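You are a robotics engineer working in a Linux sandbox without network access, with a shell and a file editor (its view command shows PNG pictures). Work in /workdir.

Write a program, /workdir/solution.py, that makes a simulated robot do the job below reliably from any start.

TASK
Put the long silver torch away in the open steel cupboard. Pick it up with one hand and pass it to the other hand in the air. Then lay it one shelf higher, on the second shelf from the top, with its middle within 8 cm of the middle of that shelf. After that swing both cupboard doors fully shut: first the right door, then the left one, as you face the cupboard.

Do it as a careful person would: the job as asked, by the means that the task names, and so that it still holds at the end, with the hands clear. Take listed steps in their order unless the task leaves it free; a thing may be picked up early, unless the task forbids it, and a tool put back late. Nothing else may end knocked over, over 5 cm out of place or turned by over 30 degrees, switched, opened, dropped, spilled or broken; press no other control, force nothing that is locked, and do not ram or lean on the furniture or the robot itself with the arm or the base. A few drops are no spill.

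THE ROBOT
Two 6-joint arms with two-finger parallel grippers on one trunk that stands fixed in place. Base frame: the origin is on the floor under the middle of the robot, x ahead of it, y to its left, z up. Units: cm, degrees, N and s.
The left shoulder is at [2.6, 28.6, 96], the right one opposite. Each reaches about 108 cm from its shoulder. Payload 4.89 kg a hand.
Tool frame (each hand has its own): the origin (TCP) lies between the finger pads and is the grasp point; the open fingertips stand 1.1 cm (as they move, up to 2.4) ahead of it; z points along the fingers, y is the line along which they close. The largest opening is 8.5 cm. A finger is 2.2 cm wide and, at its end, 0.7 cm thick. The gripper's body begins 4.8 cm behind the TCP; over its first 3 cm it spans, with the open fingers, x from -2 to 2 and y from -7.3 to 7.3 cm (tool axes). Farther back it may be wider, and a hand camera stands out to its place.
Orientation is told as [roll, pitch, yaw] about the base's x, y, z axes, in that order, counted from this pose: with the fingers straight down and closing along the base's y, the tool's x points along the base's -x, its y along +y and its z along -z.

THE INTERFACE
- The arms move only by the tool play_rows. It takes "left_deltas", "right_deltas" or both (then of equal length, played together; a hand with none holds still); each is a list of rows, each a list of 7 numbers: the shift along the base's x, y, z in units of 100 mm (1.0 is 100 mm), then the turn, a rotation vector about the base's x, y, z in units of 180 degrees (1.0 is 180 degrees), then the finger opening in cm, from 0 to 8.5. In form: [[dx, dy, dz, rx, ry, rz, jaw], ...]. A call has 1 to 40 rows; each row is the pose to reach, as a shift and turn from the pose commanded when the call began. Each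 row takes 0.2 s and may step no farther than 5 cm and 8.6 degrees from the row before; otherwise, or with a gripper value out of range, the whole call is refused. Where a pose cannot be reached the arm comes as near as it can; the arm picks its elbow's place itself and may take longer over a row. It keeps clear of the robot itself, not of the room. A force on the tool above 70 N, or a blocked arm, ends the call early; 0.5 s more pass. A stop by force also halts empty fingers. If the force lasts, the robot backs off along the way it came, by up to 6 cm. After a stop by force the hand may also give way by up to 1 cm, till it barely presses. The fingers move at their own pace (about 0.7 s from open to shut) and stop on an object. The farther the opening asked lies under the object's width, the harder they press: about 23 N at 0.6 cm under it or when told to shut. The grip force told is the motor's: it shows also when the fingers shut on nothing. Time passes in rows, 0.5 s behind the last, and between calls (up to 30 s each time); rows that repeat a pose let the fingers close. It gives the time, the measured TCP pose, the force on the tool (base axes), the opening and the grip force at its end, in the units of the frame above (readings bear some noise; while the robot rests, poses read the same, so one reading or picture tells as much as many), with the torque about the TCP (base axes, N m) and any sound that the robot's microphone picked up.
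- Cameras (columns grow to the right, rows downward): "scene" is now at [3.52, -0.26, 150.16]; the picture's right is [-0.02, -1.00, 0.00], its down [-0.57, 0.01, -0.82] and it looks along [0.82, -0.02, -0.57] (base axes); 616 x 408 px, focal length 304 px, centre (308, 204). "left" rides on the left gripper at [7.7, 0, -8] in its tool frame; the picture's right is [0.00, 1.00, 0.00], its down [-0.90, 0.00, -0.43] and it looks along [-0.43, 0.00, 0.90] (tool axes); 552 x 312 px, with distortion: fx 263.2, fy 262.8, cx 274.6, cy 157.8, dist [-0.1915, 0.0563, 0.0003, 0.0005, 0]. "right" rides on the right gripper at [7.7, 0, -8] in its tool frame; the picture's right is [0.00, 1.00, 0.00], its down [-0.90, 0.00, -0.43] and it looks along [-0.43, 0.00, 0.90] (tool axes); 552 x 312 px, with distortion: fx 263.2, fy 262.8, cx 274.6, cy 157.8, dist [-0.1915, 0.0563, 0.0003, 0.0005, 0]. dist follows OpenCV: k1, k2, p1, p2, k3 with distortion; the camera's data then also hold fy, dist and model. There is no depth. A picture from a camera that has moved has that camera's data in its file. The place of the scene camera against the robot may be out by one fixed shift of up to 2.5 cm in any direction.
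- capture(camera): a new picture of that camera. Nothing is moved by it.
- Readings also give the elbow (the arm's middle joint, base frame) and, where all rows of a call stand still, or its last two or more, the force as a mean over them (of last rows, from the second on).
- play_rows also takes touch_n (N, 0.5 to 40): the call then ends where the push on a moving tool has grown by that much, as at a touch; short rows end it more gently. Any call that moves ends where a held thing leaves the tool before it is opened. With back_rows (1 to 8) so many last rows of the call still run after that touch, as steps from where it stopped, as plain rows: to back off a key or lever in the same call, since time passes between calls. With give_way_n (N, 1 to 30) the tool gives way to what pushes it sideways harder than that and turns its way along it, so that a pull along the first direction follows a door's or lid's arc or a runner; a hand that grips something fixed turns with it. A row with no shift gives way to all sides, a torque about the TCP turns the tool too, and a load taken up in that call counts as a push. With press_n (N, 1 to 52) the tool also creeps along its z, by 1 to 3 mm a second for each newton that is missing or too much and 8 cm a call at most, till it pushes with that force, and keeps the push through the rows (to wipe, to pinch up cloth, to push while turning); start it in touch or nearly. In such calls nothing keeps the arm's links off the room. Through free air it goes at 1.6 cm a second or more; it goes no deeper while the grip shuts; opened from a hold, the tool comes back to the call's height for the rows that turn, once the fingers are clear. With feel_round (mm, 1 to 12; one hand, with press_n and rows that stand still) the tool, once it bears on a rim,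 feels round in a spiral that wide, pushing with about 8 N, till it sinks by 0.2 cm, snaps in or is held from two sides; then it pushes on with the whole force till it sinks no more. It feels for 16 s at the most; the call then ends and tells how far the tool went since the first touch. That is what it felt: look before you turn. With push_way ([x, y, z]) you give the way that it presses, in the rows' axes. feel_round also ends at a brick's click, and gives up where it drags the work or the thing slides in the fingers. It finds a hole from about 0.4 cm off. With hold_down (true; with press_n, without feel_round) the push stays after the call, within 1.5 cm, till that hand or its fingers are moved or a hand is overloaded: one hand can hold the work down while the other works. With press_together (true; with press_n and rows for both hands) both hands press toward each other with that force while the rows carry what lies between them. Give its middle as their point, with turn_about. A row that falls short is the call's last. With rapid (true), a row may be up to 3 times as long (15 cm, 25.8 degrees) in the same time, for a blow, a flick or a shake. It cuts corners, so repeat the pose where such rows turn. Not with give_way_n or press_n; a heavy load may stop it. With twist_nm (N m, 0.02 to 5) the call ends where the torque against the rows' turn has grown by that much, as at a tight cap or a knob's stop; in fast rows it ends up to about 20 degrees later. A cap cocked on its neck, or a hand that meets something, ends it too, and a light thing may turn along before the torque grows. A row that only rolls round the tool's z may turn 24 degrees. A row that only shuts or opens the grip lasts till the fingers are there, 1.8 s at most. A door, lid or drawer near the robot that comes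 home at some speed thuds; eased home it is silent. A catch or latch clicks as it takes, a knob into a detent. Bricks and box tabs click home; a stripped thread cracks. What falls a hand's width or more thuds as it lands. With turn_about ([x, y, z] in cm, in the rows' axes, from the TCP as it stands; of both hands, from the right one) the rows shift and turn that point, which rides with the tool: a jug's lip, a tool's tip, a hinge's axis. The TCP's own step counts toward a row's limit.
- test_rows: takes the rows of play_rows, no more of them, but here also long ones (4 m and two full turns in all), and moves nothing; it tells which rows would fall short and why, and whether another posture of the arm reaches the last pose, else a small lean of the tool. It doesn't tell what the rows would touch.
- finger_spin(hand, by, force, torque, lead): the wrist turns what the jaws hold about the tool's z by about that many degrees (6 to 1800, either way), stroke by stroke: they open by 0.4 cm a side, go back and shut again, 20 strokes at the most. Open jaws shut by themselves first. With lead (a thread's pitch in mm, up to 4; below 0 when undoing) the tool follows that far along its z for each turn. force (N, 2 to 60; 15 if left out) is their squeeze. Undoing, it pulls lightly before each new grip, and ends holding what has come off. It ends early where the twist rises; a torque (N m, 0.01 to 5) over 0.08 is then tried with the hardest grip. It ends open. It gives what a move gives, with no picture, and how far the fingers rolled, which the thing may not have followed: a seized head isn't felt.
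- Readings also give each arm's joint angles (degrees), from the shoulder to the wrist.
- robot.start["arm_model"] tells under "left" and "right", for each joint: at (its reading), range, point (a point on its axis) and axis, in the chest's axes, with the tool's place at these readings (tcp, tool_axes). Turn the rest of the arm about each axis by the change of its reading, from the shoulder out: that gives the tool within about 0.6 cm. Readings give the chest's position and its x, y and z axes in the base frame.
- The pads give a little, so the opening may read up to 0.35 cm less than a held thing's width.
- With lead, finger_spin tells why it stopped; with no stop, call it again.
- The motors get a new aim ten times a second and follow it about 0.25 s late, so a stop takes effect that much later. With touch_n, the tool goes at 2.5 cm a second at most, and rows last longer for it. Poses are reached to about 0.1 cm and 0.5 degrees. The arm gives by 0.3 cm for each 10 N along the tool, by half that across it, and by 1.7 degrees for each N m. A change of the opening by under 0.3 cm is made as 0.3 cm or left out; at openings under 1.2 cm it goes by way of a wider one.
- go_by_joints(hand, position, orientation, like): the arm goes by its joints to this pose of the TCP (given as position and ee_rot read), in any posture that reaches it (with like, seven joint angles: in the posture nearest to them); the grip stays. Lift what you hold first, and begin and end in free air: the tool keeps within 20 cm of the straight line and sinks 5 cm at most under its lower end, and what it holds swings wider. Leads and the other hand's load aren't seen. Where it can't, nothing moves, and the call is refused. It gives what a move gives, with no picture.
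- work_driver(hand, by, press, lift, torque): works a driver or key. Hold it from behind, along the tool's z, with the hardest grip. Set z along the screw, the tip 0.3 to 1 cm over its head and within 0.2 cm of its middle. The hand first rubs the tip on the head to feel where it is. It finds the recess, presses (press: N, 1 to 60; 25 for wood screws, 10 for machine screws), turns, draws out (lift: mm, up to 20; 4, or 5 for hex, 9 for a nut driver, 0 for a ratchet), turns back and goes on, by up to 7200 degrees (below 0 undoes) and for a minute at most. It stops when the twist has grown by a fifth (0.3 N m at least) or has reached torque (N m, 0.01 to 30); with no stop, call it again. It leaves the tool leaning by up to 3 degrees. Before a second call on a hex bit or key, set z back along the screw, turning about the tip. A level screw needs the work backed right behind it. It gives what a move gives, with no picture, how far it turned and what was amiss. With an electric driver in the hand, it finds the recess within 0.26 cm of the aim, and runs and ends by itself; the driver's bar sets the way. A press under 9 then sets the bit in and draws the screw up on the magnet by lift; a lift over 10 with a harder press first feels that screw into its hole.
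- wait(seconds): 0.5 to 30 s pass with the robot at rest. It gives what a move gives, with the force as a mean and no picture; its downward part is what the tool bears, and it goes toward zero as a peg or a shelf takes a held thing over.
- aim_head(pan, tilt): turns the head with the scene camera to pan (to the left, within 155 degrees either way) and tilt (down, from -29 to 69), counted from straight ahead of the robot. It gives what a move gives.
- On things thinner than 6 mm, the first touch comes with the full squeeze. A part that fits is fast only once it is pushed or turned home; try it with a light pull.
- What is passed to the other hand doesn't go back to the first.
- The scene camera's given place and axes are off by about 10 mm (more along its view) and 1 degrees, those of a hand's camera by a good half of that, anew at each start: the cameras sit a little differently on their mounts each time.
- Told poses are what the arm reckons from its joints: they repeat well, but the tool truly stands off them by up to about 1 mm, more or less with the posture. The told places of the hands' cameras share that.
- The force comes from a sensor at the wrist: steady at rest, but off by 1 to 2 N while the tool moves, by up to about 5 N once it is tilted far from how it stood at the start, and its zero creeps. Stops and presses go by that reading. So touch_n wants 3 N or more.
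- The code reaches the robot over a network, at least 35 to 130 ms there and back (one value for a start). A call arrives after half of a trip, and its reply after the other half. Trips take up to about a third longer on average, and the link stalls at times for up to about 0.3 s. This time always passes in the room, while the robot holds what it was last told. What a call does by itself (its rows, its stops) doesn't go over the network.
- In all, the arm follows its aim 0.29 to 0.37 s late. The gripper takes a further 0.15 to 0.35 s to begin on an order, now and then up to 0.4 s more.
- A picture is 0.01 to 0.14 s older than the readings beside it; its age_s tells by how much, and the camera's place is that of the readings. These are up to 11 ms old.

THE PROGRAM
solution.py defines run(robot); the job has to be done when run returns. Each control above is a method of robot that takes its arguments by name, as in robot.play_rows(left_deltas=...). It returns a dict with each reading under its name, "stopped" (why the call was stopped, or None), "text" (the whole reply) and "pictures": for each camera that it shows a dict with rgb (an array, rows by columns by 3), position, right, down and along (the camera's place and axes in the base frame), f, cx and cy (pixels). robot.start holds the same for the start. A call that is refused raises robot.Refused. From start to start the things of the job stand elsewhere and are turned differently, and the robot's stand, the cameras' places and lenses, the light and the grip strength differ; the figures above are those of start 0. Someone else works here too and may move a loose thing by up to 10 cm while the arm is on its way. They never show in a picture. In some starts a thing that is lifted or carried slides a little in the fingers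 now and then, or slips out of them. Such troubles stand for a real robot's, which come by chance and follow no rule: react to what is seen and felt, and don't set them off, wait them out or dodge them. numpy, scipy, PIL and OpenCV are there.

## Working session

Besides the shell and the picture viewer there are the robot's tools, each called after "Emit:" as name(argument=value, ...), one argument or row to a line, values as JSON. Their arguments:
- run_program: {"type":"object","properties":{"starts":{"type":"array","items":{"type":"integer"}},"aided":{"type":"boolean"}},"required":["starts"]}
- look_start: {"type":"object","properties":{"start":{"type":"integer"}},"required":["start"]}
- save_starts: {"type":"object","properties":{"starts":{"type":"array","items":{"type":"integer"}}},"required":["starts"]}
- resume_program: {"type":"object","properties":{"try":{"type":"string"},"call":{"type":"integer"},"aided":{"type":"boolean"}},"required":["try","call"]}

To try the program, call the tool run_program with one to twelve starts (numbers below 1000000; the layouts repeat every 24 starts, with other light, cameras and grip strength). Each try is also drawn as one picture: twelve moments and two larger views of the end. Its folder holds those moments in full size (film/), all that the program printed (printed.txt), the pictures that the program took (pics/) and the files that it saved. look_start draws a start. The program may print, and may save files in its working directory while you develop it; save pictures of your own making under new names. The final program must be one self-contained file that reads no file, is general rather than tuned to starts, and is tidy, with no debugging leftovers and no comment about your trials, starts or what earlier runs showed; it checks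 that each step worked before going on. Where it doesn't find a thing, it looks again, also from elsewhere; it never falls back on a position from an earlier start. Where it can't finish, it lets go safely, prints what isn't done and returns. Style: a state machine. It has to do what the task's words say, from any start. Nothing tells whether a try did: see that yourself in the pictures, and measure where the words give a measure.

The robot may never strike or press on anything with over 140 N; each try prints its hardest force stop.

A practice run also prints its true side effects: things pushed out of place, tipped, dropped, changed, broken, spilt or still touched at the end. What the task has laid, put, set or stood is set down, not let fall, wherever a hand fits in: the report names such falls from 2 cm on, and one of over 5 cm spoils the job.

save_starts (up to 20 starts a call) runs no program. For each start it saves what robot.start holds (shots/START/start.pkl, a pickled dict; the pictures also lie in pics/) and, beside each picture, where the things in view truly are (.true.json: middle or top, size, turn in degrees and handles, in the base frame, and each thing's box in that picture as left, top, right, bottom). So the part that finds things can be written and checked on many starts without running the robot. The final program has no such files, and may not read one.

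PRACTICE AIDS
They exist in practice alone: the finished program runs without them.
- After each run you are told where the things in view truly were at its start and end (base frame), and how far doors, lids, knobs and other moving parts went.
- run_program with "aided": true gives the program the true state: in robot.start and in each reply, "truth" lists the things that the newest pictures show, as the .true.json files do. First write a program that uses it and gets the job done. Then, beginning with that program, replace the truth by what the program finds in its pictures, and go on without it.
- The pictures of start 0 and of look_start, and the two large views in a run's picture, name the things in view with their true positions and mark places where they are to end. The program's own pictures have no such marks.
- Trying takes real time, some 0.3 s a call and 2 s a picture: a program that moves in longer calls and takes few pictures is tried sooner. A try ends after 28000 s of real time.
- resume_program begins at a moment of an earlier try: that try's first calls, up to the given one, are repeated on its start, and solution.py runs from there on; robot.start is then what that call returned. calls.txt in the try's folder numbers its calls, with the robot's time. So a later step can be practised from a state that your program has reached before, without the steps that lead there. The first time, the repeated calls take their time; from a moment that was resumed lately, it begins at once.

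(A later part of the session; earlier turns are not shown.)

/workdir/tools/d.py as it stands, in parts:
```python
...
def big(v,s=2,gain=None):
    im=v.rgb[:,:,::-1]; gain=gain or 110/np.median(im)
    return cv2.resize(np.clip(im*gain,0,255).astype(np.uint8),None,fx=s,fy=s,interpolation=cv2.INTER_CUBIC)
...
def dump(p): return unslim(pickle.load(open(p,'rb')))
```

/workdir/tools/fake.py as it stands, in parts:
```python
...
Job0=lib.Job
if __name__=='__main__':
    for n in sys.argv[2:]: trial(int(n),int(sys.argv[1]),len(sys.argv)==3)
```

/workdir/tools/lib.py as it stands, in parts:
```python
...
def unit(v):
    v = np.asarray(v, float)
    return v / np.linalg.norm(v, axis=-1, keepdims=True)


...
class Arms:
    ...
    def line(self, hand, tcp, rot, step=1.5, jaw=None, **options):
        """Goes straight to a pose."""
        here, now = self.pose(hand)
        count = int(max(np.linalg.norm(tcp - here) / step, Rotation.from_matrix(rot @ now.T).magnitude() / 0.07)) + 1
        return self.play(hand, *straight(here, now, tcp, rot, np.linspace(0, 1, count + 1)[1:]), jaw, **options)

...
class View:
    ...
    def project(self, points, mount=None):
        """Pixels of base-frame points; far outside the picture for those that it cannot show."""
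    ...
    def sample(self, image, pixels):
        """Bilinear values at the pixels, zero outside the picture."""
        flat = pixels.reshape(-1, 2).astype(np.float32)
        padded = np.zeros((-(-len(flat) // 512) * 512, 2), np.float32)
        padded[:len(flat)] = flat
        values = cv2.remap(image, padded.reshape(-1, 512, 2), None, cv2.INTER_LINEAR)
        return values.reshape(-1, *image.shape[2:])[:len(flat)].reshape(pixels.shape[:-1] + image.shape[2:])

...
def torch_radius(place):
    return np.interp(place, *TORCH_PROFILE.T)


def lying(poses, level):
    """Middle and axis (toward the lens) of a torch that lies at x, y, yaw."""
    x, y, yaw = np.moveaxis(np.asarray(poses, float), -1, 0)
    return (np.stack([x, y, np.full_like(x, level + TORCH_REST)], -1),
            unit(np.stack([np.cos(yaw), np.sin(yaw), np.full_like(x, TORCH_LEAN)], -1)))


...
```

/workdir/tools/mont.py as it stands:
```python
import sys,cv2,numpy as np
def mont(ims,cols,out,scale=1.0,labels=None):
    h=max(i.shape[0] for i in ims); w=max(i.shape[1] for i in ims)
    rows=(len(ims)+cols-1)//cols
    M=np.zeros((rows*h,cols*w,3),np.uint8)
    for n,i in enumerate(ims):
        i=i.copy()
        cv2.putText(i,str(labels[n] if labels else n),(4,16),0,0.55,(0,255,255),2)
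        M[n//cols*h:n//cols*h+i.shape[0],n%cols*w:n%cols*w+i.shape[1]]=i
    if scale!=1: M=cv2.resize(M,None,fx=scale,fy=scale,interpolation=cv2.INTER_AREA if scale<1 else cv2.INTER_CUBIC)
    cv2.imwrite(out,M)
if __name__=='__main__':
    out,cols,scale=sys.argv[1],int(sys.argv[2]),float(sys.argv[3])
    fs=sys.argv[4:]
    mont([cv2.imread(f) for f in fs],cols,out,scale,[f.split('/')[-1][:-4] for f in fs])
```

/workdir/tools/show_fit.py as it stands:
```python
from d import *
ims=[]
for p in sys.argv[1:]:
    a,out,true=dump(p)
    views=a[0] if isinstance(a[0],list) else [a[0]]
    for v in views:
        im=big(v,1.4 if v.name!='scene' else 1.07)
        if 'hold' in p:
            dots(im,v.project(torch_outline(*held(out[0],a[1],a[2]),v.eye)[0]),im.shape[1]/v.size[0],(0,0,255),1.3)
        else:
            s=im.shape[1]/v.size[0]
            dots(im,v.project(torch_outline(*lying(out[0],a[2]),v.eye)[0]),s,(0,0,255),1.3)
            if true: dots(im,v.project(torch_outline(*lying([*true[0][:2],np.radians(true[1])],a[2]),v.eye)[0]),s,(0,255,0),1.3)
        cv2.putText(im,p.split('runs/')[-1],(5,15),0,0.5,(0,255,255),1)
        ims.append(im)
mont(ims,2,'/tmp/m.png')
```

```bash
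cd /workdir && for s in 24 29 30; do echo == $s; awk '/shut_door/{exit} {print}' runs/011_start$s/printed.txt | cut -c1-220; done; echo == 28; head -24 runs/011_start28/printed.txt | cut -c1-200
```

```text
== 24
[0] survey hand=None holder=None
   cupboard 98.57 -0.34 [-0.17 99.95 99.78] 5
[13] search hand=None holder=None
   find_torch (array([94.14,  1.54]), np.float64(120.9), array([0.46])) | true ([95.4, 2.5, 78.1], -75.0, 0, [75.8, 80.3])
   cupboard 98.54 -0.09 [-0.09 99.8  99.52] [[0, 27], [-3, -19], [-3, -32], [-14, 22], [-14, 35]]
[24] choose hand=None holder=None
   reach left 18.1 [-1.43 1.14 34|b1.4 -2.0..0.7] offer
[24] approach hand=left holder=None
   refind_torch (array([95.12,  2.89]), np.float64(-75.5), 0.35) | true ([95.4, 2.5, 78.1], -75.0, 0, [75.8, 80.3])
[59] pick hand=left holder=None
      probe t69 left w2.92 F21 [-1.43 1.14 34|b1.4 -2.0..0.7] true [-1.37 1.24 34|b1.3 -1.9..0.8] 0.0 [93.9, 6.4, 85.3]
[69] offer hand=left holder=left
      probe t76 left w2.92 F22 [-1.43 1.14 34|b1.4 -2.0..0.7] true [-1.37 1.24 34|b1.3 -1.9..0.8] 0.1 [56.9, -15.1, 101.8]
      probe t85 left w2.92 F22 [-1.43 1.14 34|b1.4 -2.0..0.7] true [-1.32 1.28 34|b1.3 -1.8..0.9] 0.1 [56.9, -15.1, 101.8]
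   find_hold [-1.43 1.14 34|b1.4 -2.0..0.7] -> [-1.53 1.40 37|b1.1 -1.9..0.5] m 0.62 | true [-1.32 1.28 34|b1.3 -1.8..0.9] 0.1
   passing [6.30 -0.20 -47|b2.5 4.9..8.1] [ 56.6  -13.5  101.38]
[87] take_over hand=left holder=left
      probe t101 right w4.36 F22 [6.30 -0.20 -47|b2.5 4.9..8.1] true [6.27 -0.29 -47|b2.6 5.0..8.1] 0.1 [56.9, -15.1, 101.8]
   find_hold [6.30 -0.20 -47|b2.5 4.9..8.1] -> [6.26 0.47 -45|b1.8 4.2..7.3] m 0.77 | true [6.27 -0.29 -47|b2.6 5.0..8.1] 0.1
[103] lay hand=right holder=right
      probe t112 right w4.36 F22 [6.27 -0.29 -47|b2.6 5.0..8.1] true [6.34 -0.22 -47|b2.5 5.0..8.2] 0.1 [56.9, -15.1, 101.7]
      probe t117 right w4.36 F21 [6.27 -0.29 -47|b2.6 5.0..8.1] true [6.27 -0.11 -48|b2.4 4.7..8.1] 0.2 [91.9, -1.8, 121.0]
   find_hold [6.27 -0.29 -47|b2.6 5.0..8.1] -> [6.53 0.68 -57|b1.4 4.4..7.5] m 0.42 | true [6.26 -0.13 -49|b2.4 4.7..8.1] 0.1
      stopped: stopped in row 8 (right hand): the held thing left the tool; the commanded pose is now the measured one | t 121.3 [[-1.1, -7.7, -0.5], [0.4, 1.0, 0.1]]
      probe t121 right w0.00 F18 [6.26 -0.13 -49|b2.4 4.7..8.1] true [4.56 4.37 -38|b-1.8 6.4..2.6] 258.4 [95.8, -5.8, 112.3]
[123] recover hand=right holder=right
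[123] search hand=right holder=None
   find_torch (array([95.86, -5.6 ]), np.float64(-168.2), array([0.48])) | true ([95.8, -5.8, 112.3], -171.0, 108, [108.8, 115.7])
   cupboard 98.54 -0.09 [-0.09 99.8  99.52] [[0, 27], [-11, 23], [-3, -19], [-3, -32], [-14, 35]]
[133] choose hand=right holder=None
   reach right 19.3 [6.50 0.40 -44|b1.9 4.6..7.6] lay
[133] approach hand=right holder=None
   refind_torch (array([96.03, -5.61]), np.float64(-168.3), 0.31) | true ([95.8, -5.8, 112.3], -171.0, 108, [108.8, 115.7])
[146] pick hand=right holder=None
      probe t157 right w4.39 F22 [6.50 0.40 -44|b1.9 4.6..7.6] true [6.55 0.59 -45|b1.7 4.4..7.5] 0.3 [90.4, -6.8, 120.5]
[157] lay hand=right holder=right
      probe t159 right w4.39 F22 [6.50 0.40 -44|b1.9 4.6..7.6] true [6.57 0.55 -45|b1.8 4.5..7.6] 0.4 [92.8, -1.3, 121.5]
   find_hold [6.50 0.40 -44|b1.9 4.6..7.6] -> [8.90 0.83 -45|b1.5 6.7..9.6] m 0.18 | true [6.57 0.55 -45|b1.8 4.5..7.6] 0.4
      probe t164 right w4.39 F21 [6.57 0.55 -45|b1.8 4.5..7.6] true [6.59 0.62 -45|b1.7 4.4..7.5] 0.3 [98.5, -0.1, 113.7]
      stopped: stopped in row 11 (right hand): the force on the tool changed by as much as was asked; the commanded pose now  | t 167.2 [[-1.2, -7.6, -1.1], [0.2, 0.5, 0.1]]
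      probe t167 right w4.39 F22 [6.57 0.55 -45|b1.8 4.5..7.6] true [6.56 0.60 -45|b1.7 4.4..7.5] 0.4 [98.4, -0.1, 112.3]
   refind_torch (array([98.6 ,  0.28]), np.float64(-168.0), 0.38) | true ([98.4, -0.1, 112.3], -171.0, 108, [108.8, 115.7])
== 29
[0] survey hand=None holder=None
   cupboard 98.52 5.35 [ -0.03  99.76 100.3 ] 5
[12] search hand=None holder=None
   find_torch (array([84.02,  0.74]), np.float64(13.6), array([0.31])) | true ([84.4, 0.7, 78.0], 14.0, 0, [75.8, 80.3])
   cupboard 98.47 5.23 [ -0.17  99.39 100.68] [[-1, 27], [-17, -20], [-18, -32], [-14, 22], [-14, 35]]
[23] choose hand=None holder=None
   reach left 19.9 [-1.13 0.95 27|b1.6 -1.9..0.6] offer
[23] approach hand=left holder=None
   refind_torch (array([84.68,  0.29]), np.float64(13.9), 0.35) | true ([84.4, 0.7, 78.0], 14.0, 0, [75.8, 80.3])
[38] pick hand=left holder=None
      stopped: stopped in row 6 (left hand): the held thing left the tool; the commanded pose is now the measured one | t 48.5 [[-1.4, -0.1, -0.7], [0.1, -0.5, -0.5]]
      probe t48 left w0.00 F29 [-1.13 0.95 27|b1.6 -1.9..0.6] true [-1.12 5.92 27|b-3.3 0.6..-7.7] 10.2 [83.3, 0.6, 78.0]
[50] recover hand=left holder=left
[50] search hand=left holder=None
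   find_torch (array([100.01, -31.4 ]), np.float64(5.4), array([0.31])) | true ([83.3, 0.6, 78.0], 13.0, 1, [75.7, 80.3])
   cupboard 98.47 5.23 [ -0.17  99.39 100.68] [[-1, 27], [-17, -20], [-18, -32], [-14, 22], [-14, 35]]
[56] choose hand=left holder=None
   reach left 20.0 [-2.51 -1.05 155|b1.5 -3.2..-0.8] offer
[56] approach hand=left holder=None
   refind_torch (array([83.5 ,  0.67]), np.float64(13.1), 0.59) | true ([83.3, 0.6, 78.0], 13.0, 1, [75.7, 80.3])
[73] pick hand=left holder=None
      probe t84 left w2.97 F40 [-2.51 -1.05 155|b1.5 -3.2..-0.8] true [-2.46 -1.06 155|b1.5 -3.2..-0.8] 0.0 [80.3, -0.2, 88.2]
[84] offer hand=left holder=left
      probe t93 left w2.97 F40 [-2.51 -1.05 155|b1.5 -3.2..-0.8] true [-2.56 -0.20 149|b2.4 -3.7..-1.2] 0.2 [71.6, -4.6, 120.0]
      probe t100 left w2.97 F40 [-2.51 -1.05 155|b1.5 -3.2..-0.8] true [-2.57 -0.19 149|b2.4 -3.7..-1.2] 0.2 [71.6, -4.6, 120.0]
   find_hold [-2.51 -1.05 155|b1.5 -3.2..-0.8] -> [-2.78 -1.06 156|b1.5 -3.5..-1.1] m 0.69 | true [-2.57 -0.19 149|b2.4 -3.7..-1.2] 0.2
   passing [6.11 0.03 -45|b2.3 4.5..7.6] [ 70.71  -3.46 117.81]
[102] offer hand=left holder=left
      probe t113 left w2.97 F40 [-2.57 -0.19 149|b2.4 -3.7..-1.2] true [-2.57 -0.19 149|b2.4 -3.7..-1.2] 0.1 [71.6, -4.6, 120.0]
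   find_hold [-2.57 -0.19 149|b2.4 -3.7..-1.2] -> [-2.74 -0.99 156|b1.6 -3.5..-1.1] m 0.8 | true [-2.57 -0.19 149|b2.4 -3.7..-1.2] 0.1
   passing [6.37 -0.18 224|b2.2 4.7..7.7] [ 70.71  -3.46 117.81]
[114] take_over hand=left holder=left
      probe t129 right w4.40 F33 [6.37 -0.18 224|b2.2 4.7..7.7] true [6.51 0.02 230|b2.3 4.8..8.2] 1.8 [71.5, -4.8, 119.7]
   find_hold [6.37 -0.18 224|b2.2 4.7..7.7] -> [6.68 0.02 227|b2.3 5.1..8.3] m 0.79 | true [6.51 0.02 230|b2.3 4.8..8.2] 1.8
[130] lay hand=right holder=right
      probe t140 right w4.40 F33 [6.51 0.02 230|b2.3 4.8..8.2] true [6.50 0.03 230|b2.3 4.8..8.2] 1.8 [71.5, -4.8, 119.7]
      probe t151 right w4.35 F32 [6.51 0.02 230|b2.3 4.8..8.2] true [6.48 -0.08 229|b2.2 4.7..8.1] 0.6 [94.2, 4.5, 123.1]
   find_hold [6.51 0.02 230|b2.3 4.8..8.2] -> [6.73 -0.95 225|b1.4 4.6..7.3] m 0.32 | true [6.48 -0.08 229|b2.2 4.7..8.1] 0.6
      probe t156 right w4.35 F32 [6.48 -0.08 229|b2.2 4.7..8.1] true [6.54 -0.05 229|b2.2 4.8..8.2] 0.5 [98.6, 4.5, 114.4]
      stopped: stopped in row 13 (right hand): the force on the tool changed by as much as was asked; the commanded pose now  | t 158.9 [[-1.5, 0.7, -3.3], [0.1, 1.5, 2.6]]
      probe t159 right w4.35 F33 [6.48 -0.08 229|b2.2 4.7..8.1] true [6.51 -0.09 229|b2.2 4.7..8.1] 0.4 [98.6, 4.5, 112.8]
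   refind_torch (array([98.03,  4.29]), np.float64(-179.6), 0.29) | true ([98.6, 4.3, 112.7], -178.0, 36, [109.6, 115.9])
== 30
[0] survey hand=None holder=None
   cupboard 98.51 9.8 [-0.16 99.93 99.84] 5
[14] search hand=None holder=None
   find_torch (array([96.69, 18.41]), np.float64(0.9), array([0.64])) | true ([96.9, 18.6, 78.1], 0.0, 0, [75.8, 80.3])
   cupboard 98.49 10.07 [-0.   99.96 99.15] [[-1, 27], [-10, -12], [-10, -25], [-14, 21], [-14, 35]]
[24] choose hand=None holder=None
   reach left 19.0 [-3.40 -0.88 136|b1.6 -4.1..-1.0] offer
[24] approach hand=left holder=None
   refind_torch (array([97.97, 18.68]), np.float64(0.2), 0.29) | true ([96.9, 18.6, 78.1], 0.0, 0, [75.8, 80.3])
[42] pick hand=left holder=None
      probe t53 left w3.01 F34 [-3.40 -0.88 136|b1.6 -4.1..-1.0] true [-3.31 -0.89 136|b1.6 -4.0..-0.9] 0.0 [91.0, 18.7, 84.4]
[53] offer hand=left holder=left
      stopped: stopped in row 5 (left hand): the held thing left the tool; the commanded pose is now the measured one | t 57.9 [[-0.6, -1.7, 3.7], [-2.0, -1.5, -1.8]]
      probe t58 left w0.00 F28 [-3.40 -0.88 136|b1.6 -4.1..-1.0] true [-5.90 -11.09 121|b-8.9 10.7..-9.7] 3221.4 [89.1, 19.5, 77.4]
[60] recover hand=left holder=left
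[60] search hand=left holder=None
   find_torch (array([88.74, 19.44]), np.float64(6.1), array([0.64])) | true ([89.1, 19.5, 77.4], 6.0, 174, [74.3, 80.5])
   cupboard 98.49 10.07 [-0.   99.96 99.15] [[-1, 27], [-10, -12], [-10, -25], [-14, 21], [-14, 35]]
[69] choose hand=left holder=None
   reach right 19.5 [-2.93 0.98 37|b1.6 -3.6..-0.8] offer
[69] approach hand=right holder=None
   refind_torch (array([89.08, 19.51]), np.float64(5.1), 0.52) | true ([89.1, 19.5, 77.4], 6.0, 174, [74.3, 80.5])
[97] pick hand=right holder=None
      probe t108 right w3.01 F34 [-2.93 0.98 37|b1.6 -3.6..-0.8] true [-2.87 1.00 38|b1.5 -3.5..-0.7] 0.0 [84.4, 19.2, 87.6]
[108] offer hand=right holder=right
      probe t116 right w3.01 F34 [-2.93 0.98 37|b1.6 -3.6..-0.8] true [-2.81 1.05 38|b1.5 -3.4..-0.6] 0.3 [63.6, 13.8, 101.0]
      probe t124 right w2.94 F34 [-2.93 0.98 37|b1.6 -3.6..-0.8] true [-2.82 1.02 38|b1.5 -3.4..-0.6] 0.3 [63.6, 13.8, 101.0]
   find_hold [-2.93 0.98 37|b1.6 -3.6..-0.8] -> [-2.59 1.05 37|b1.5 -3.2..-0.4] m 0.9 | true [-2.82 1.02 38|b1.5 -3.4..-0.6] 0.3
   passing [6.12 -0.04 -39|b2.4 4.7..7.6] [60.98 13.2  99.42]
[126] take_over hand=right holder=right
      probe t140 left w4.35 F34 [6.12 -0.04 -39|b2.4 4.7..7.6] true [6.18 0.10 -38|b2.3 4.7..7.5] 0.3 [63.6, 13.8, 100.9]
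   find_hold [6.12 -0.04 -39|b2.4 4.7..7.6] -> [6.43 0.01 -39|b2.4 5.0..7.8] m 0.65 | true [6.18 0.10 -38|b2.3 4.7..7.5] 0.3
[141] lay hand=left holder=left
      probe t166 left w4.35 F33 [6.18 0.10 -38|b2.3 4.7..7.5] true [6.18 0.13 -38|b2.3 4.7..7.5] 0.0 [63.6, 13.8, 100.9]
      probe t172 left w4.35 F33 [6.18 0.10 -38|b2.3 4.7..7.5] true [6.12 0.10 -38|b2.3 4.6..7.4] 0.2 [90.7, 11.0, 121.3]
   find_hold [6.18 0.10 -38|b2.3 4.7..7.5] -> [5.66 -0.61 -32|b3.1 4.7..7.3] m 0.51 | true [6.12 0.06 -39|b2.3 4.7..7.5] 0.2
      probe t177 left w4.35 F34 [6.12 0.06 -39|b2.3 4.7..7.5] true [6.21 0.04 -39|b2.3 4.8..7.6] 0.4 [95.2, 9.2, 114.0]
      stopped: stopped in row 12 (left hand): the force on the tool changed by as much as was asked; the commanded pose now l | t 180.0 [[-0.3, -2.1, 3.2], [-3.5, 0.2, -0.4]]
      probe t180 left w4.35 F33 [6.12 0.06 -39|b2.3 4.7..7.5] true [6.17 0.01 -39|b2.4 4.7..7.6] 0.4 [95.2, 9.2, 112.3]
   refind_torch (array([95.39,  9.28]), np.float64(158.4), 0.26) | true ([95.2, 9.2, 112.1], 157.0, 143, [108.2, 116.1])
== 28
[0] survey hand=None holder=None
   cupboard 98.6 29.85 [ 0.12 99.13 98.82] 5
[13] search hand=None holder=None
   find_torch (array([102.89,  23.04]), np.float64(144.7), array([0.47])) | true ([102.5, 23.0, 78.1], 143.0, 0, [75.8, 80.3])
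   cupboard 98.67 30.08 [  0.21 100.28  98.43] [[0, 27], [-10, -27], [-10, -40], [-14, 21], [-15, 35]]
[23] choose hand=None holder=None
[23] widen hand=left holder=None
      stopped: stopped in row 16 (left hand): the force on the tool changed by as much as was asked; the commanded pose now l | t 49.1 [[-1.4, 2.5, 2.4], [0.5, -1.7, -0.1]]
   swing ('left', 'right') 104.97260360537125
[51] choose hand=left holder=None
   reach left 18.0 [6.60 -0.31 230|b1.9 4.5..7.9] relay
[51] approach hand=left holder=None
   refind_torch (array([102.74,  23.11]), np.float64(143.8), 0.72) | true ([102.5, 23.0, 78.1], 143.0, 0, [75.8, 80.3])
[66] pick hand=left holder=None
      probe t76 left w4.40 F29 [6.60 -0.31 230|b1.9 4.5..7.9] true [6.71 -0.31 230|b1.9 4.6..8.1] 0.5 [98.2, 26.4, 84.0]
[76] relay hand=left holder=left
      probe t78 left w4.40 F30 [6.60 -0.31 230|b1.9 4.5..7.9] true [6.71 -0.33 230|b1.9 4.6..8.0] 0.3 [80.6, 21.1, 86.4]
   find_hold [6.60 -0.31 230|b1.9 4.5..7.9] -> [6.81 -0.51 229|b1.8 4.5..7.9] m 0.52 | true [6.71 -0.32 230|b1.9 4.6..8.0] 0.5
      probe t84 left w4.40 F30 [6.71 -0.32 230|b1.9 4.6..8.0] true [6.66 -0.28 230|b2.0 4.6..8.0] 0.2 [84.4, 19.7, 79.6]
      stopped: stopped in row 11 (left hand): the force on the tool changed by as much as was asked; the commanded pose now l | t 87.0 [[1.1, -1.3, 1.2], [0.8, -0.7, -0.9]]
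      probe t87 left w4.40 F30 [6.71 -0.32 230|b1.9 4.6..8.0] true [6.73 -0.28 230|b2.0 4.7..8.1] 0.1 [84.5, 19.6, 78.1]
   refind_torch (array([84.76, 19.98]), np.float64(157.2), 0.33) | true ([84.5, 19.8, 78.1], 156.0, 0, [75.8, 80.3])
[92] choose hand=left holder=None
   reach right 19.4 [6.91 -0.33 225|b2.0 5.0..8.1] offer
```

```bash
cd /workdir && ls runs/011*/*find_torch.pkl | grep -v refind; python tools/show_fit.py $(ls runs/011*/*_find_torch.pkl | head -10)
```

```text
runs/011_start24/01_find_torch.pkl
runs/011_start24/06_find_torch.pkl
runs/011_start26/01_find_torch.pkl
runs/011_start27/01_find_torch.pkl
runs/011_start28/01_find_torch.pkl
runs/011_start28/06_find_torch.pkl
runs/011_start29/01_find_torch.pkl
runs/011_start29/03_find_torch.pkl
runs/011_start30/01_find_torch.pkl
runs/011_start30/03_find_torch.pkl
```

View /tmp/m.png

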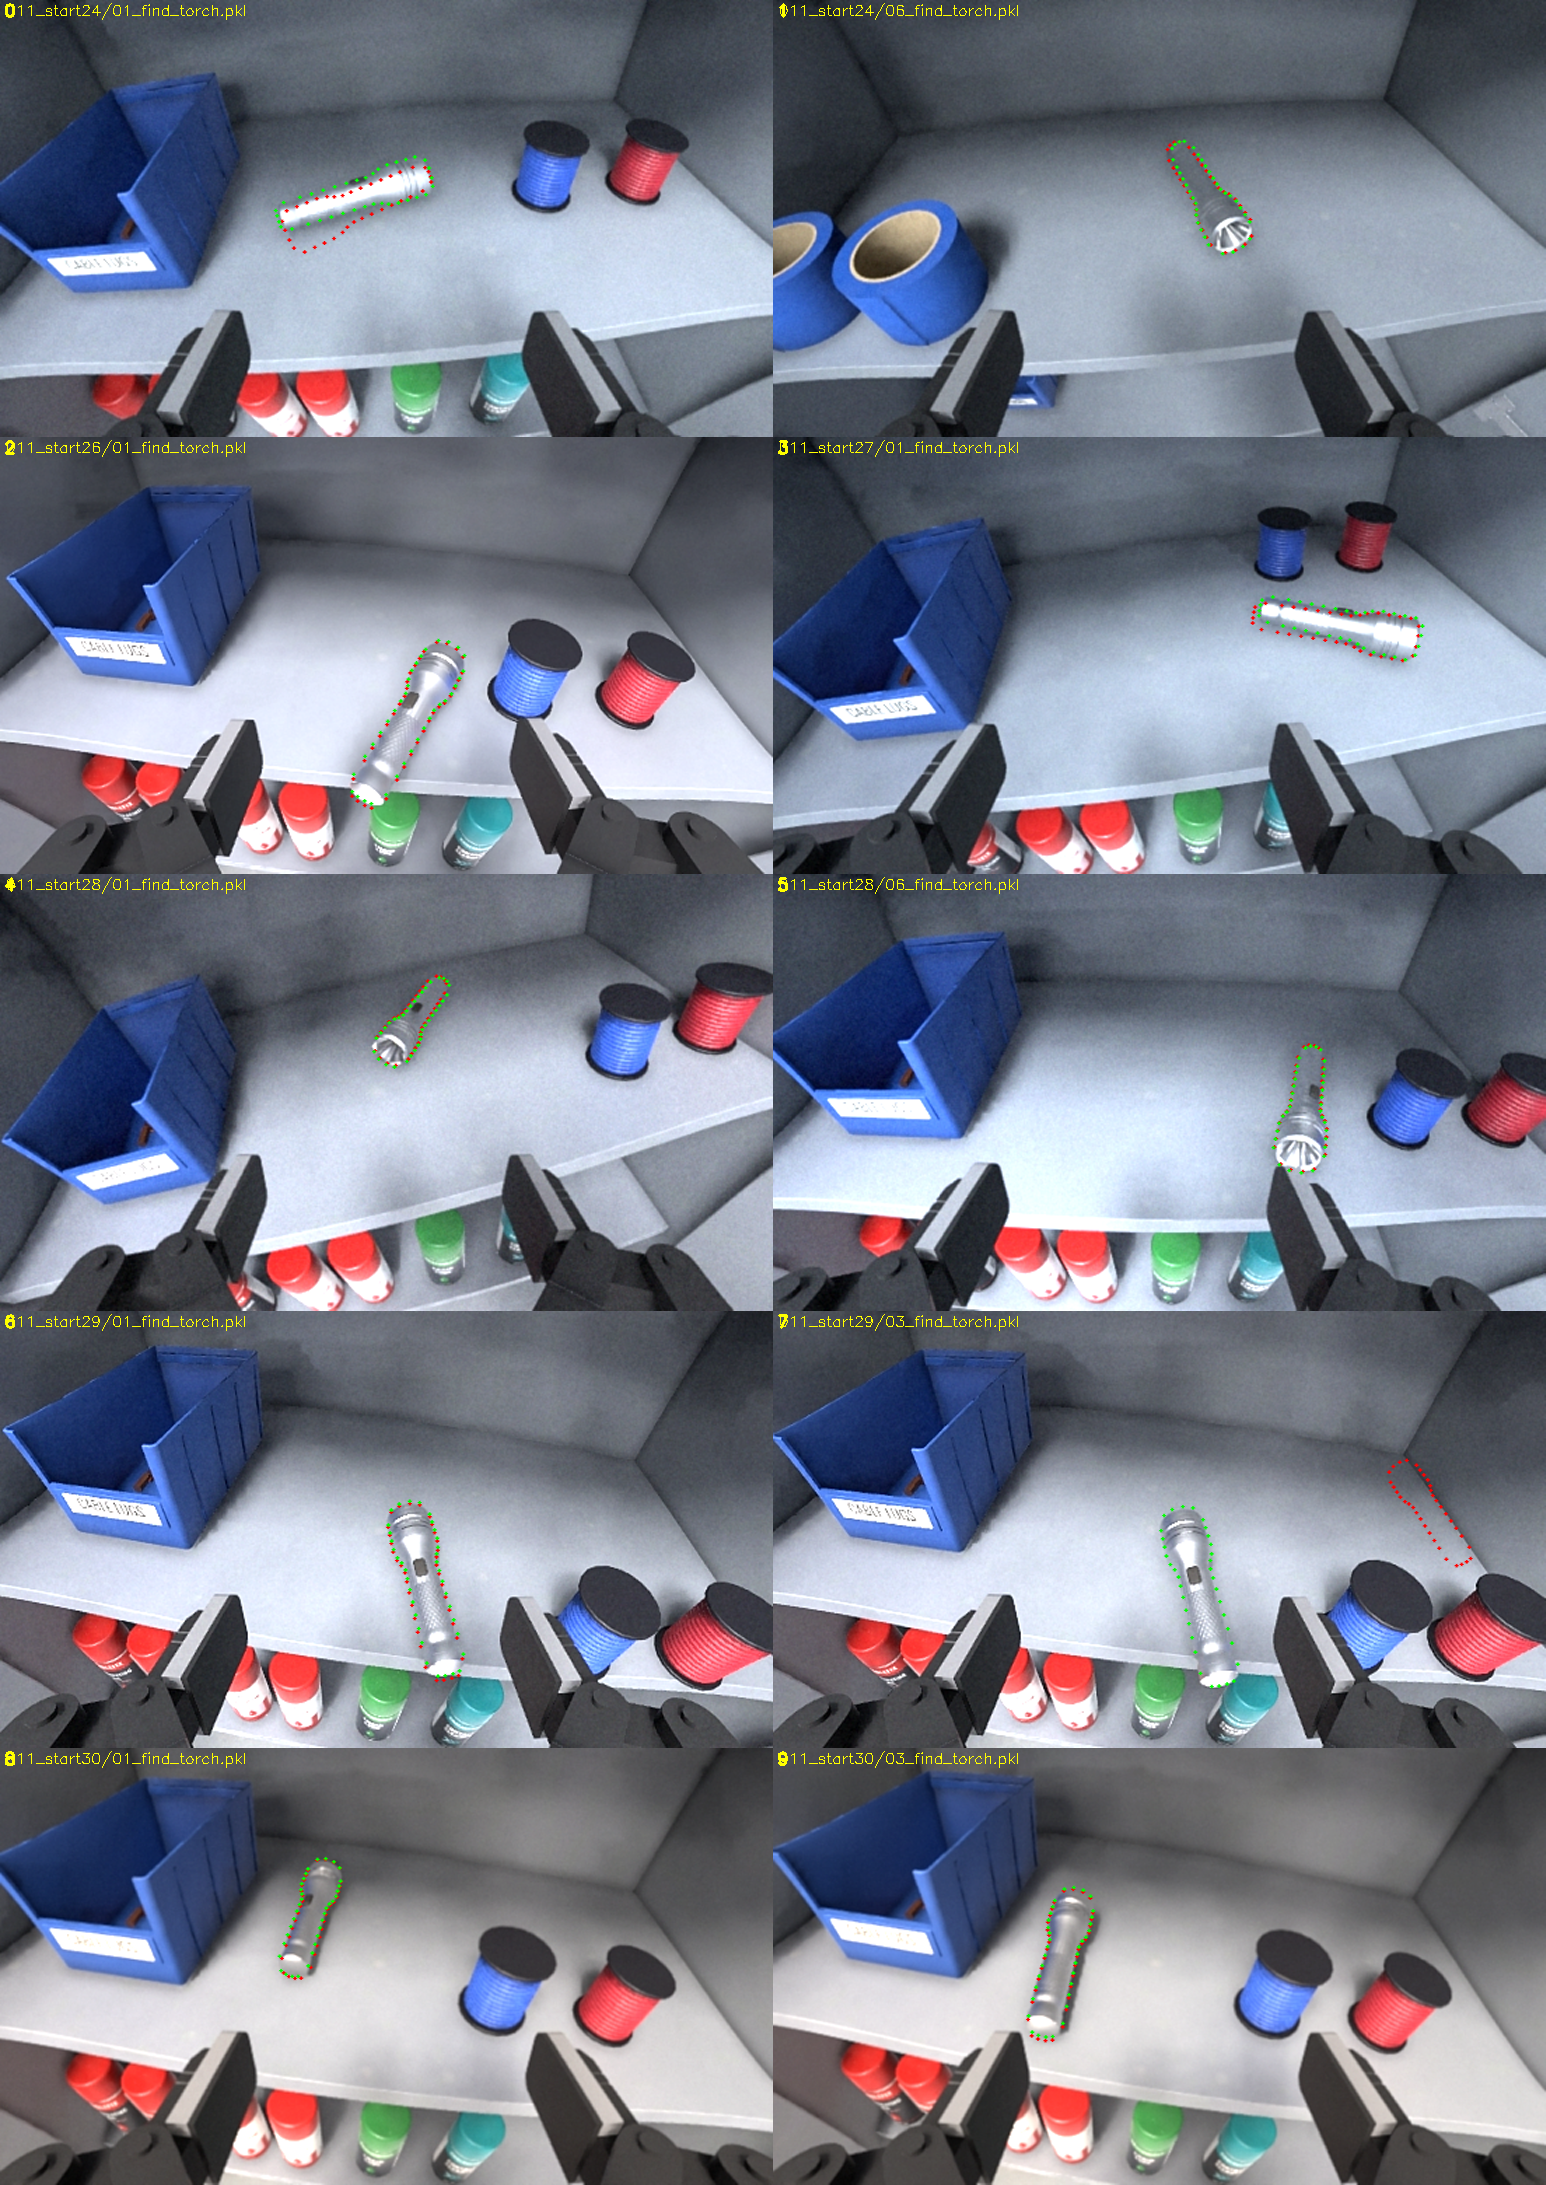

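```bash
cd /workdir && cat > tools/show_raw.py <<'E'
from d import *
ims=[]
for p in sys.argv[2:]:
    a,out,true=dump(p)
    views=a[0] if isinstance(a[0],list) else [a[0]]
    for v in views:
        if v.name=='scene' and sys.argv[1]=='h': continue
        im=big(v,1.0 if v.name!='scene' else 0.765)
        cv2.putText(im,p.split('start')[-1],(25,15),0,0.5,(0,255,255),1)
        ims.append(im)
mont(ims,3,'/tmp/m.png')
E
python tools/show_raw.py h $(ls runs/011*/*refind_torch.pkl | head -18)
```

```text
(no output)
```

View /tmp/m.png

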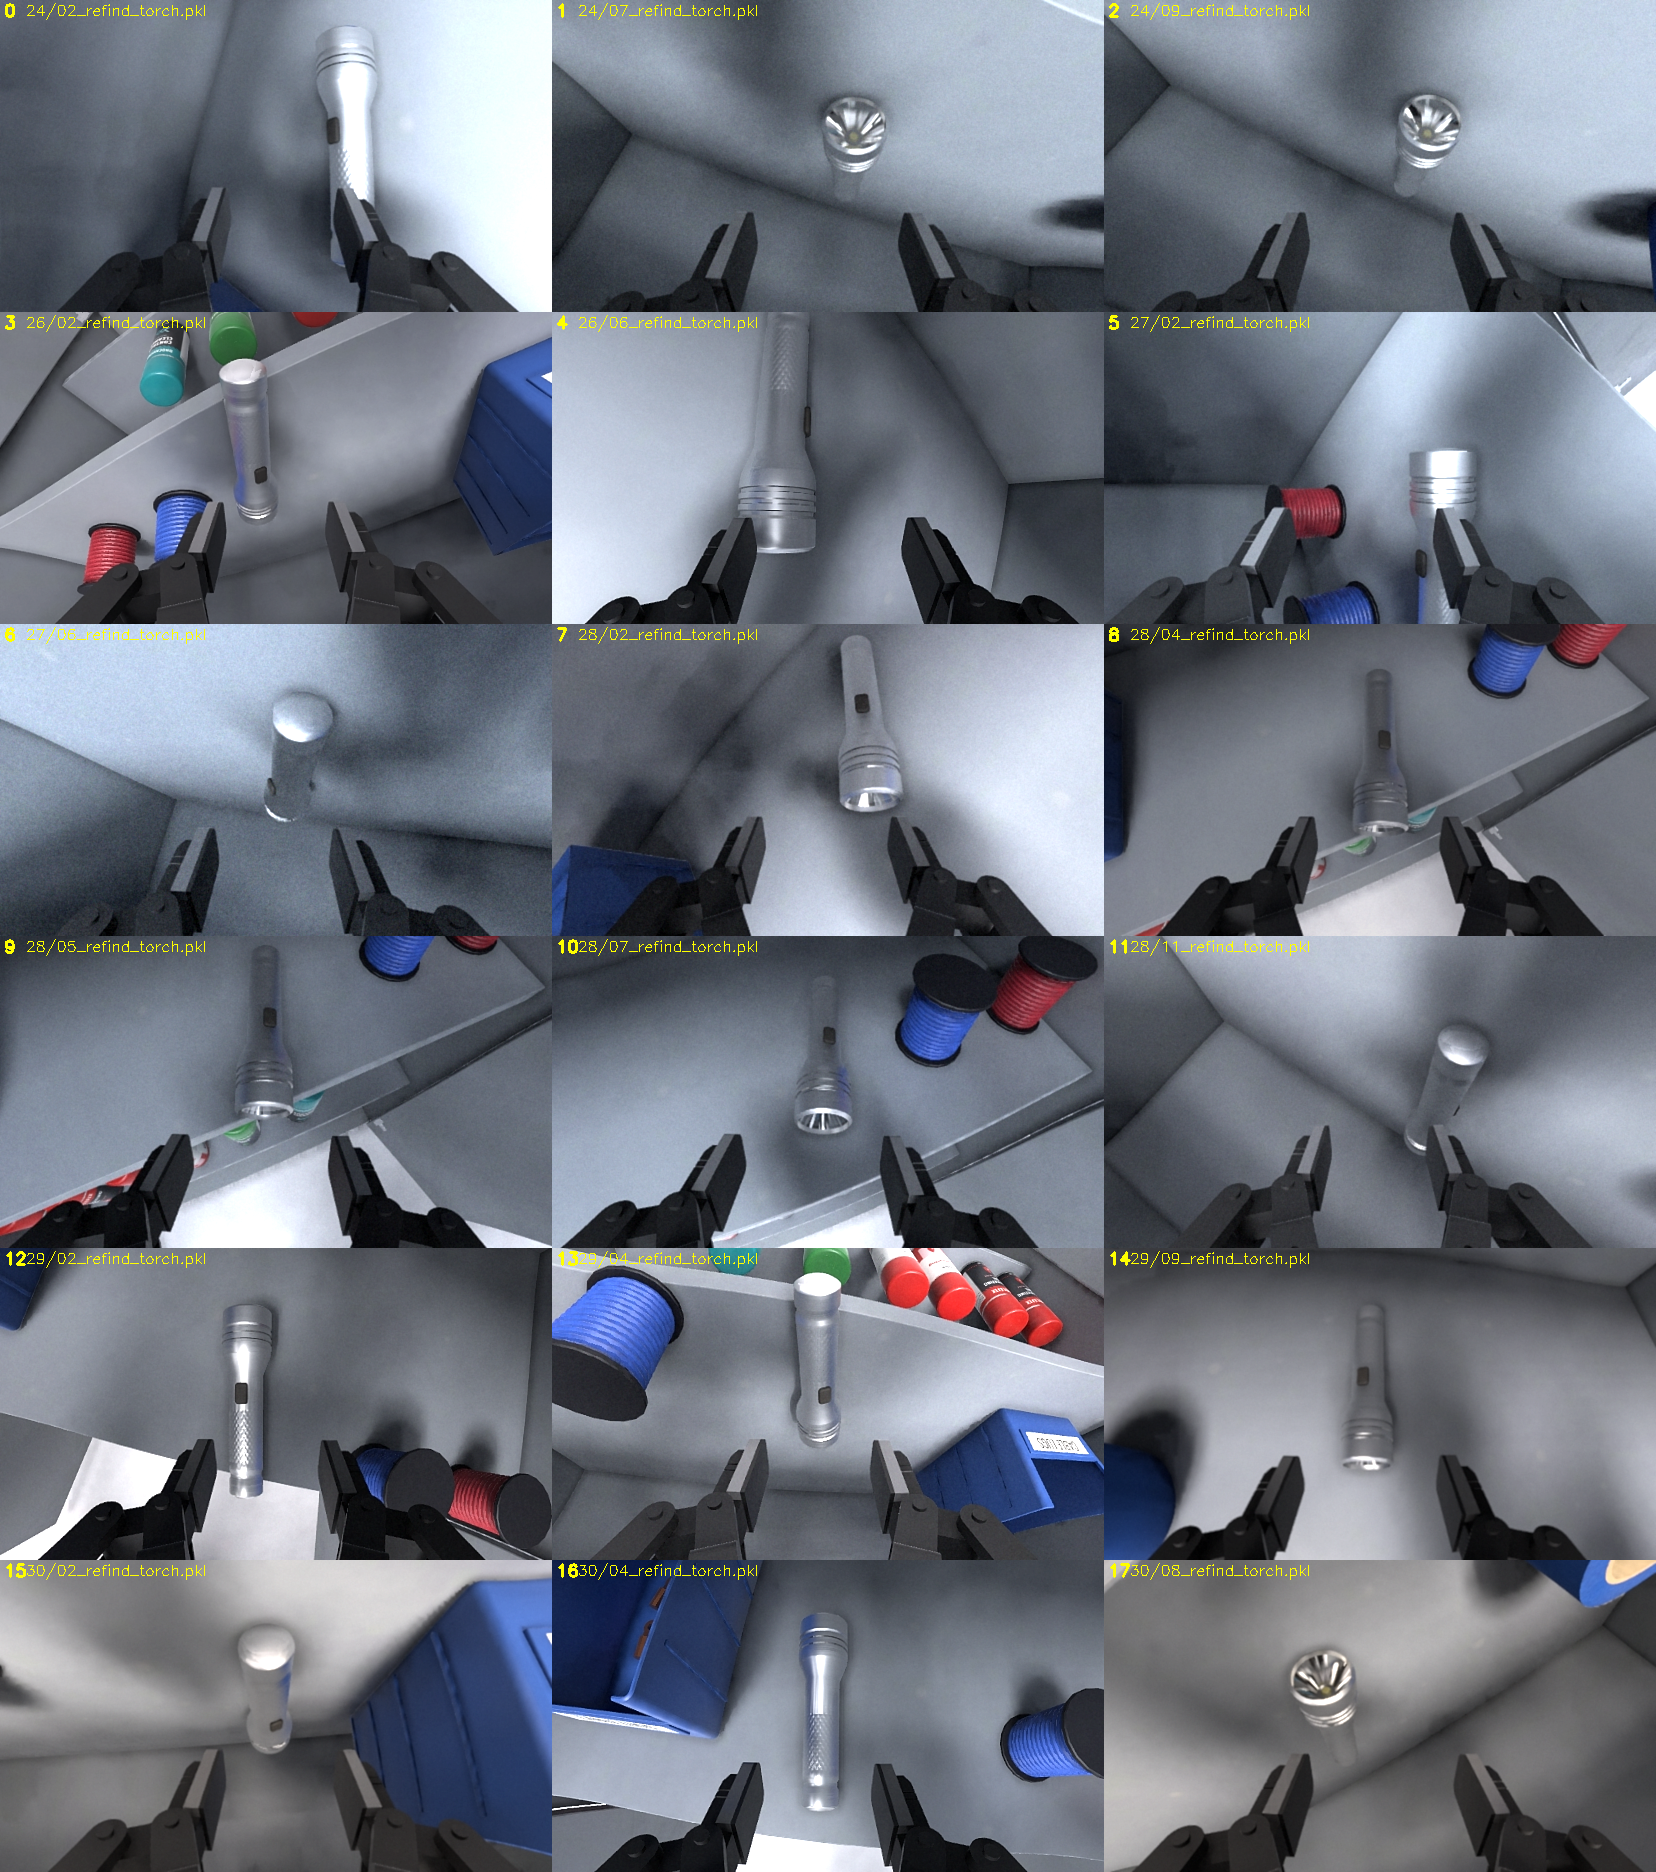

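```bash
cd /workdir && python tools/show_raw.py s $(ls runs/011_start2[467]/*find_hold.pkl | head -8)
```

```text
(no output)
```

View /tmp/m.png

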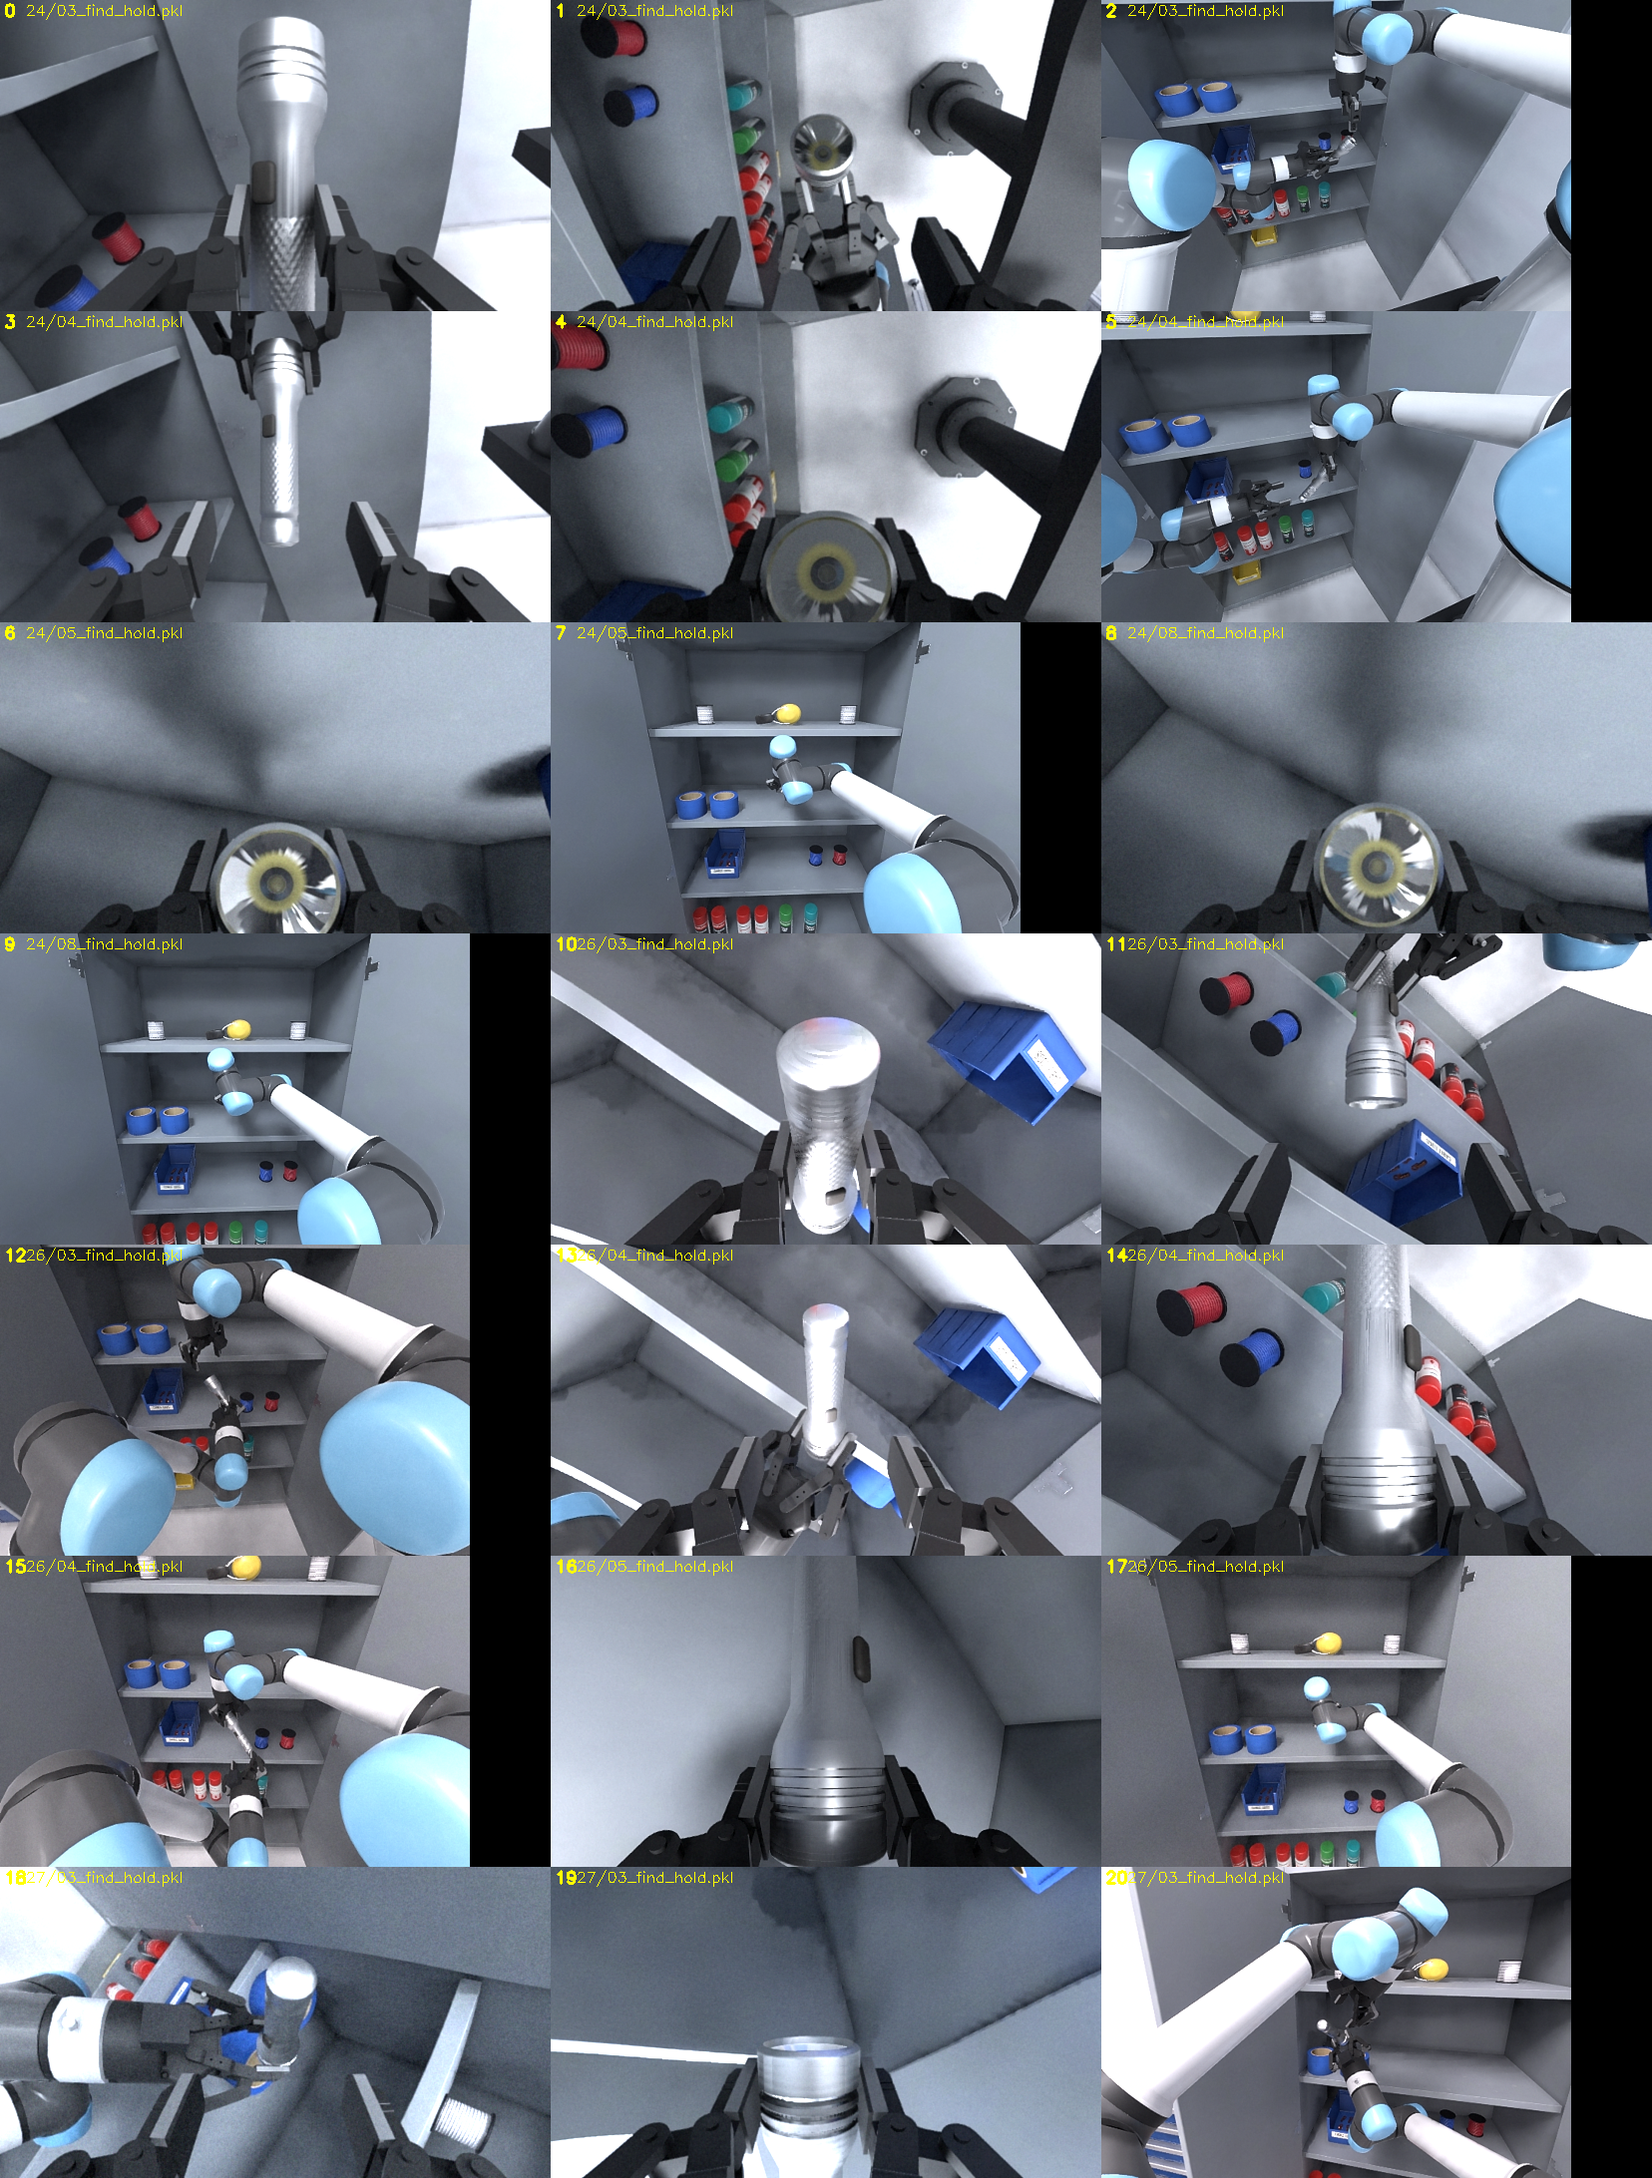

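```bash
cd /workdir && cat > tools/unwrap.py <<'E'
from d import *
def unwrap(v,m,ax,k=60):
    s=np.arange(-9.5,9.5,1/k); t=np.arange(-2.8,2.8,1/k)
    S,T=np.meshgrid(s,t)
    side=unit(np.cross(ax,m-v.eye)); tow=np.cross(side,ax); tow*=np.sign(tow@(v.eye-m))
    r=torch_radius(S); H=np.sqrt(np.maximum(r*r-T*T,0))
    P=m+S[...,None]*ax+T[...,None]*side+H[...,None]*tow
    im=v.sample(v.rgb,v.project(P))[:,:,::-1]; im=np.clip(im*120/np.median(im[im>0]),0,255).astype(np.uint8).copy()
    for x in range(-9,10): cv2.line(im,(int((x+9.5)*k),0),(int((x+9.5)*k),25),(0,255,255),1); cv2.putText(im,str(x),(int((x+9.5)*k)+2,22),0,0.5,(0,255,255),1)
    return im
if __name__=='__main__':
    ims=[]
    for p in ['30/04_refind_torch','29/02_refind_torch','28/02_refind_torch','29/09_refind_torch','26/06_refind_torch','24/02_refind_torch']:
        a,out,true=dump(f'/workdir/runs/011_start{p}.pkl'); ims.append(unwrap(a[0],*lying(out[0],a[2])))
    cv2.imwrite('/tmp/m.png',np.vstack(ims))
E
python tools/unwrap.py
```

```text
(no output)
```

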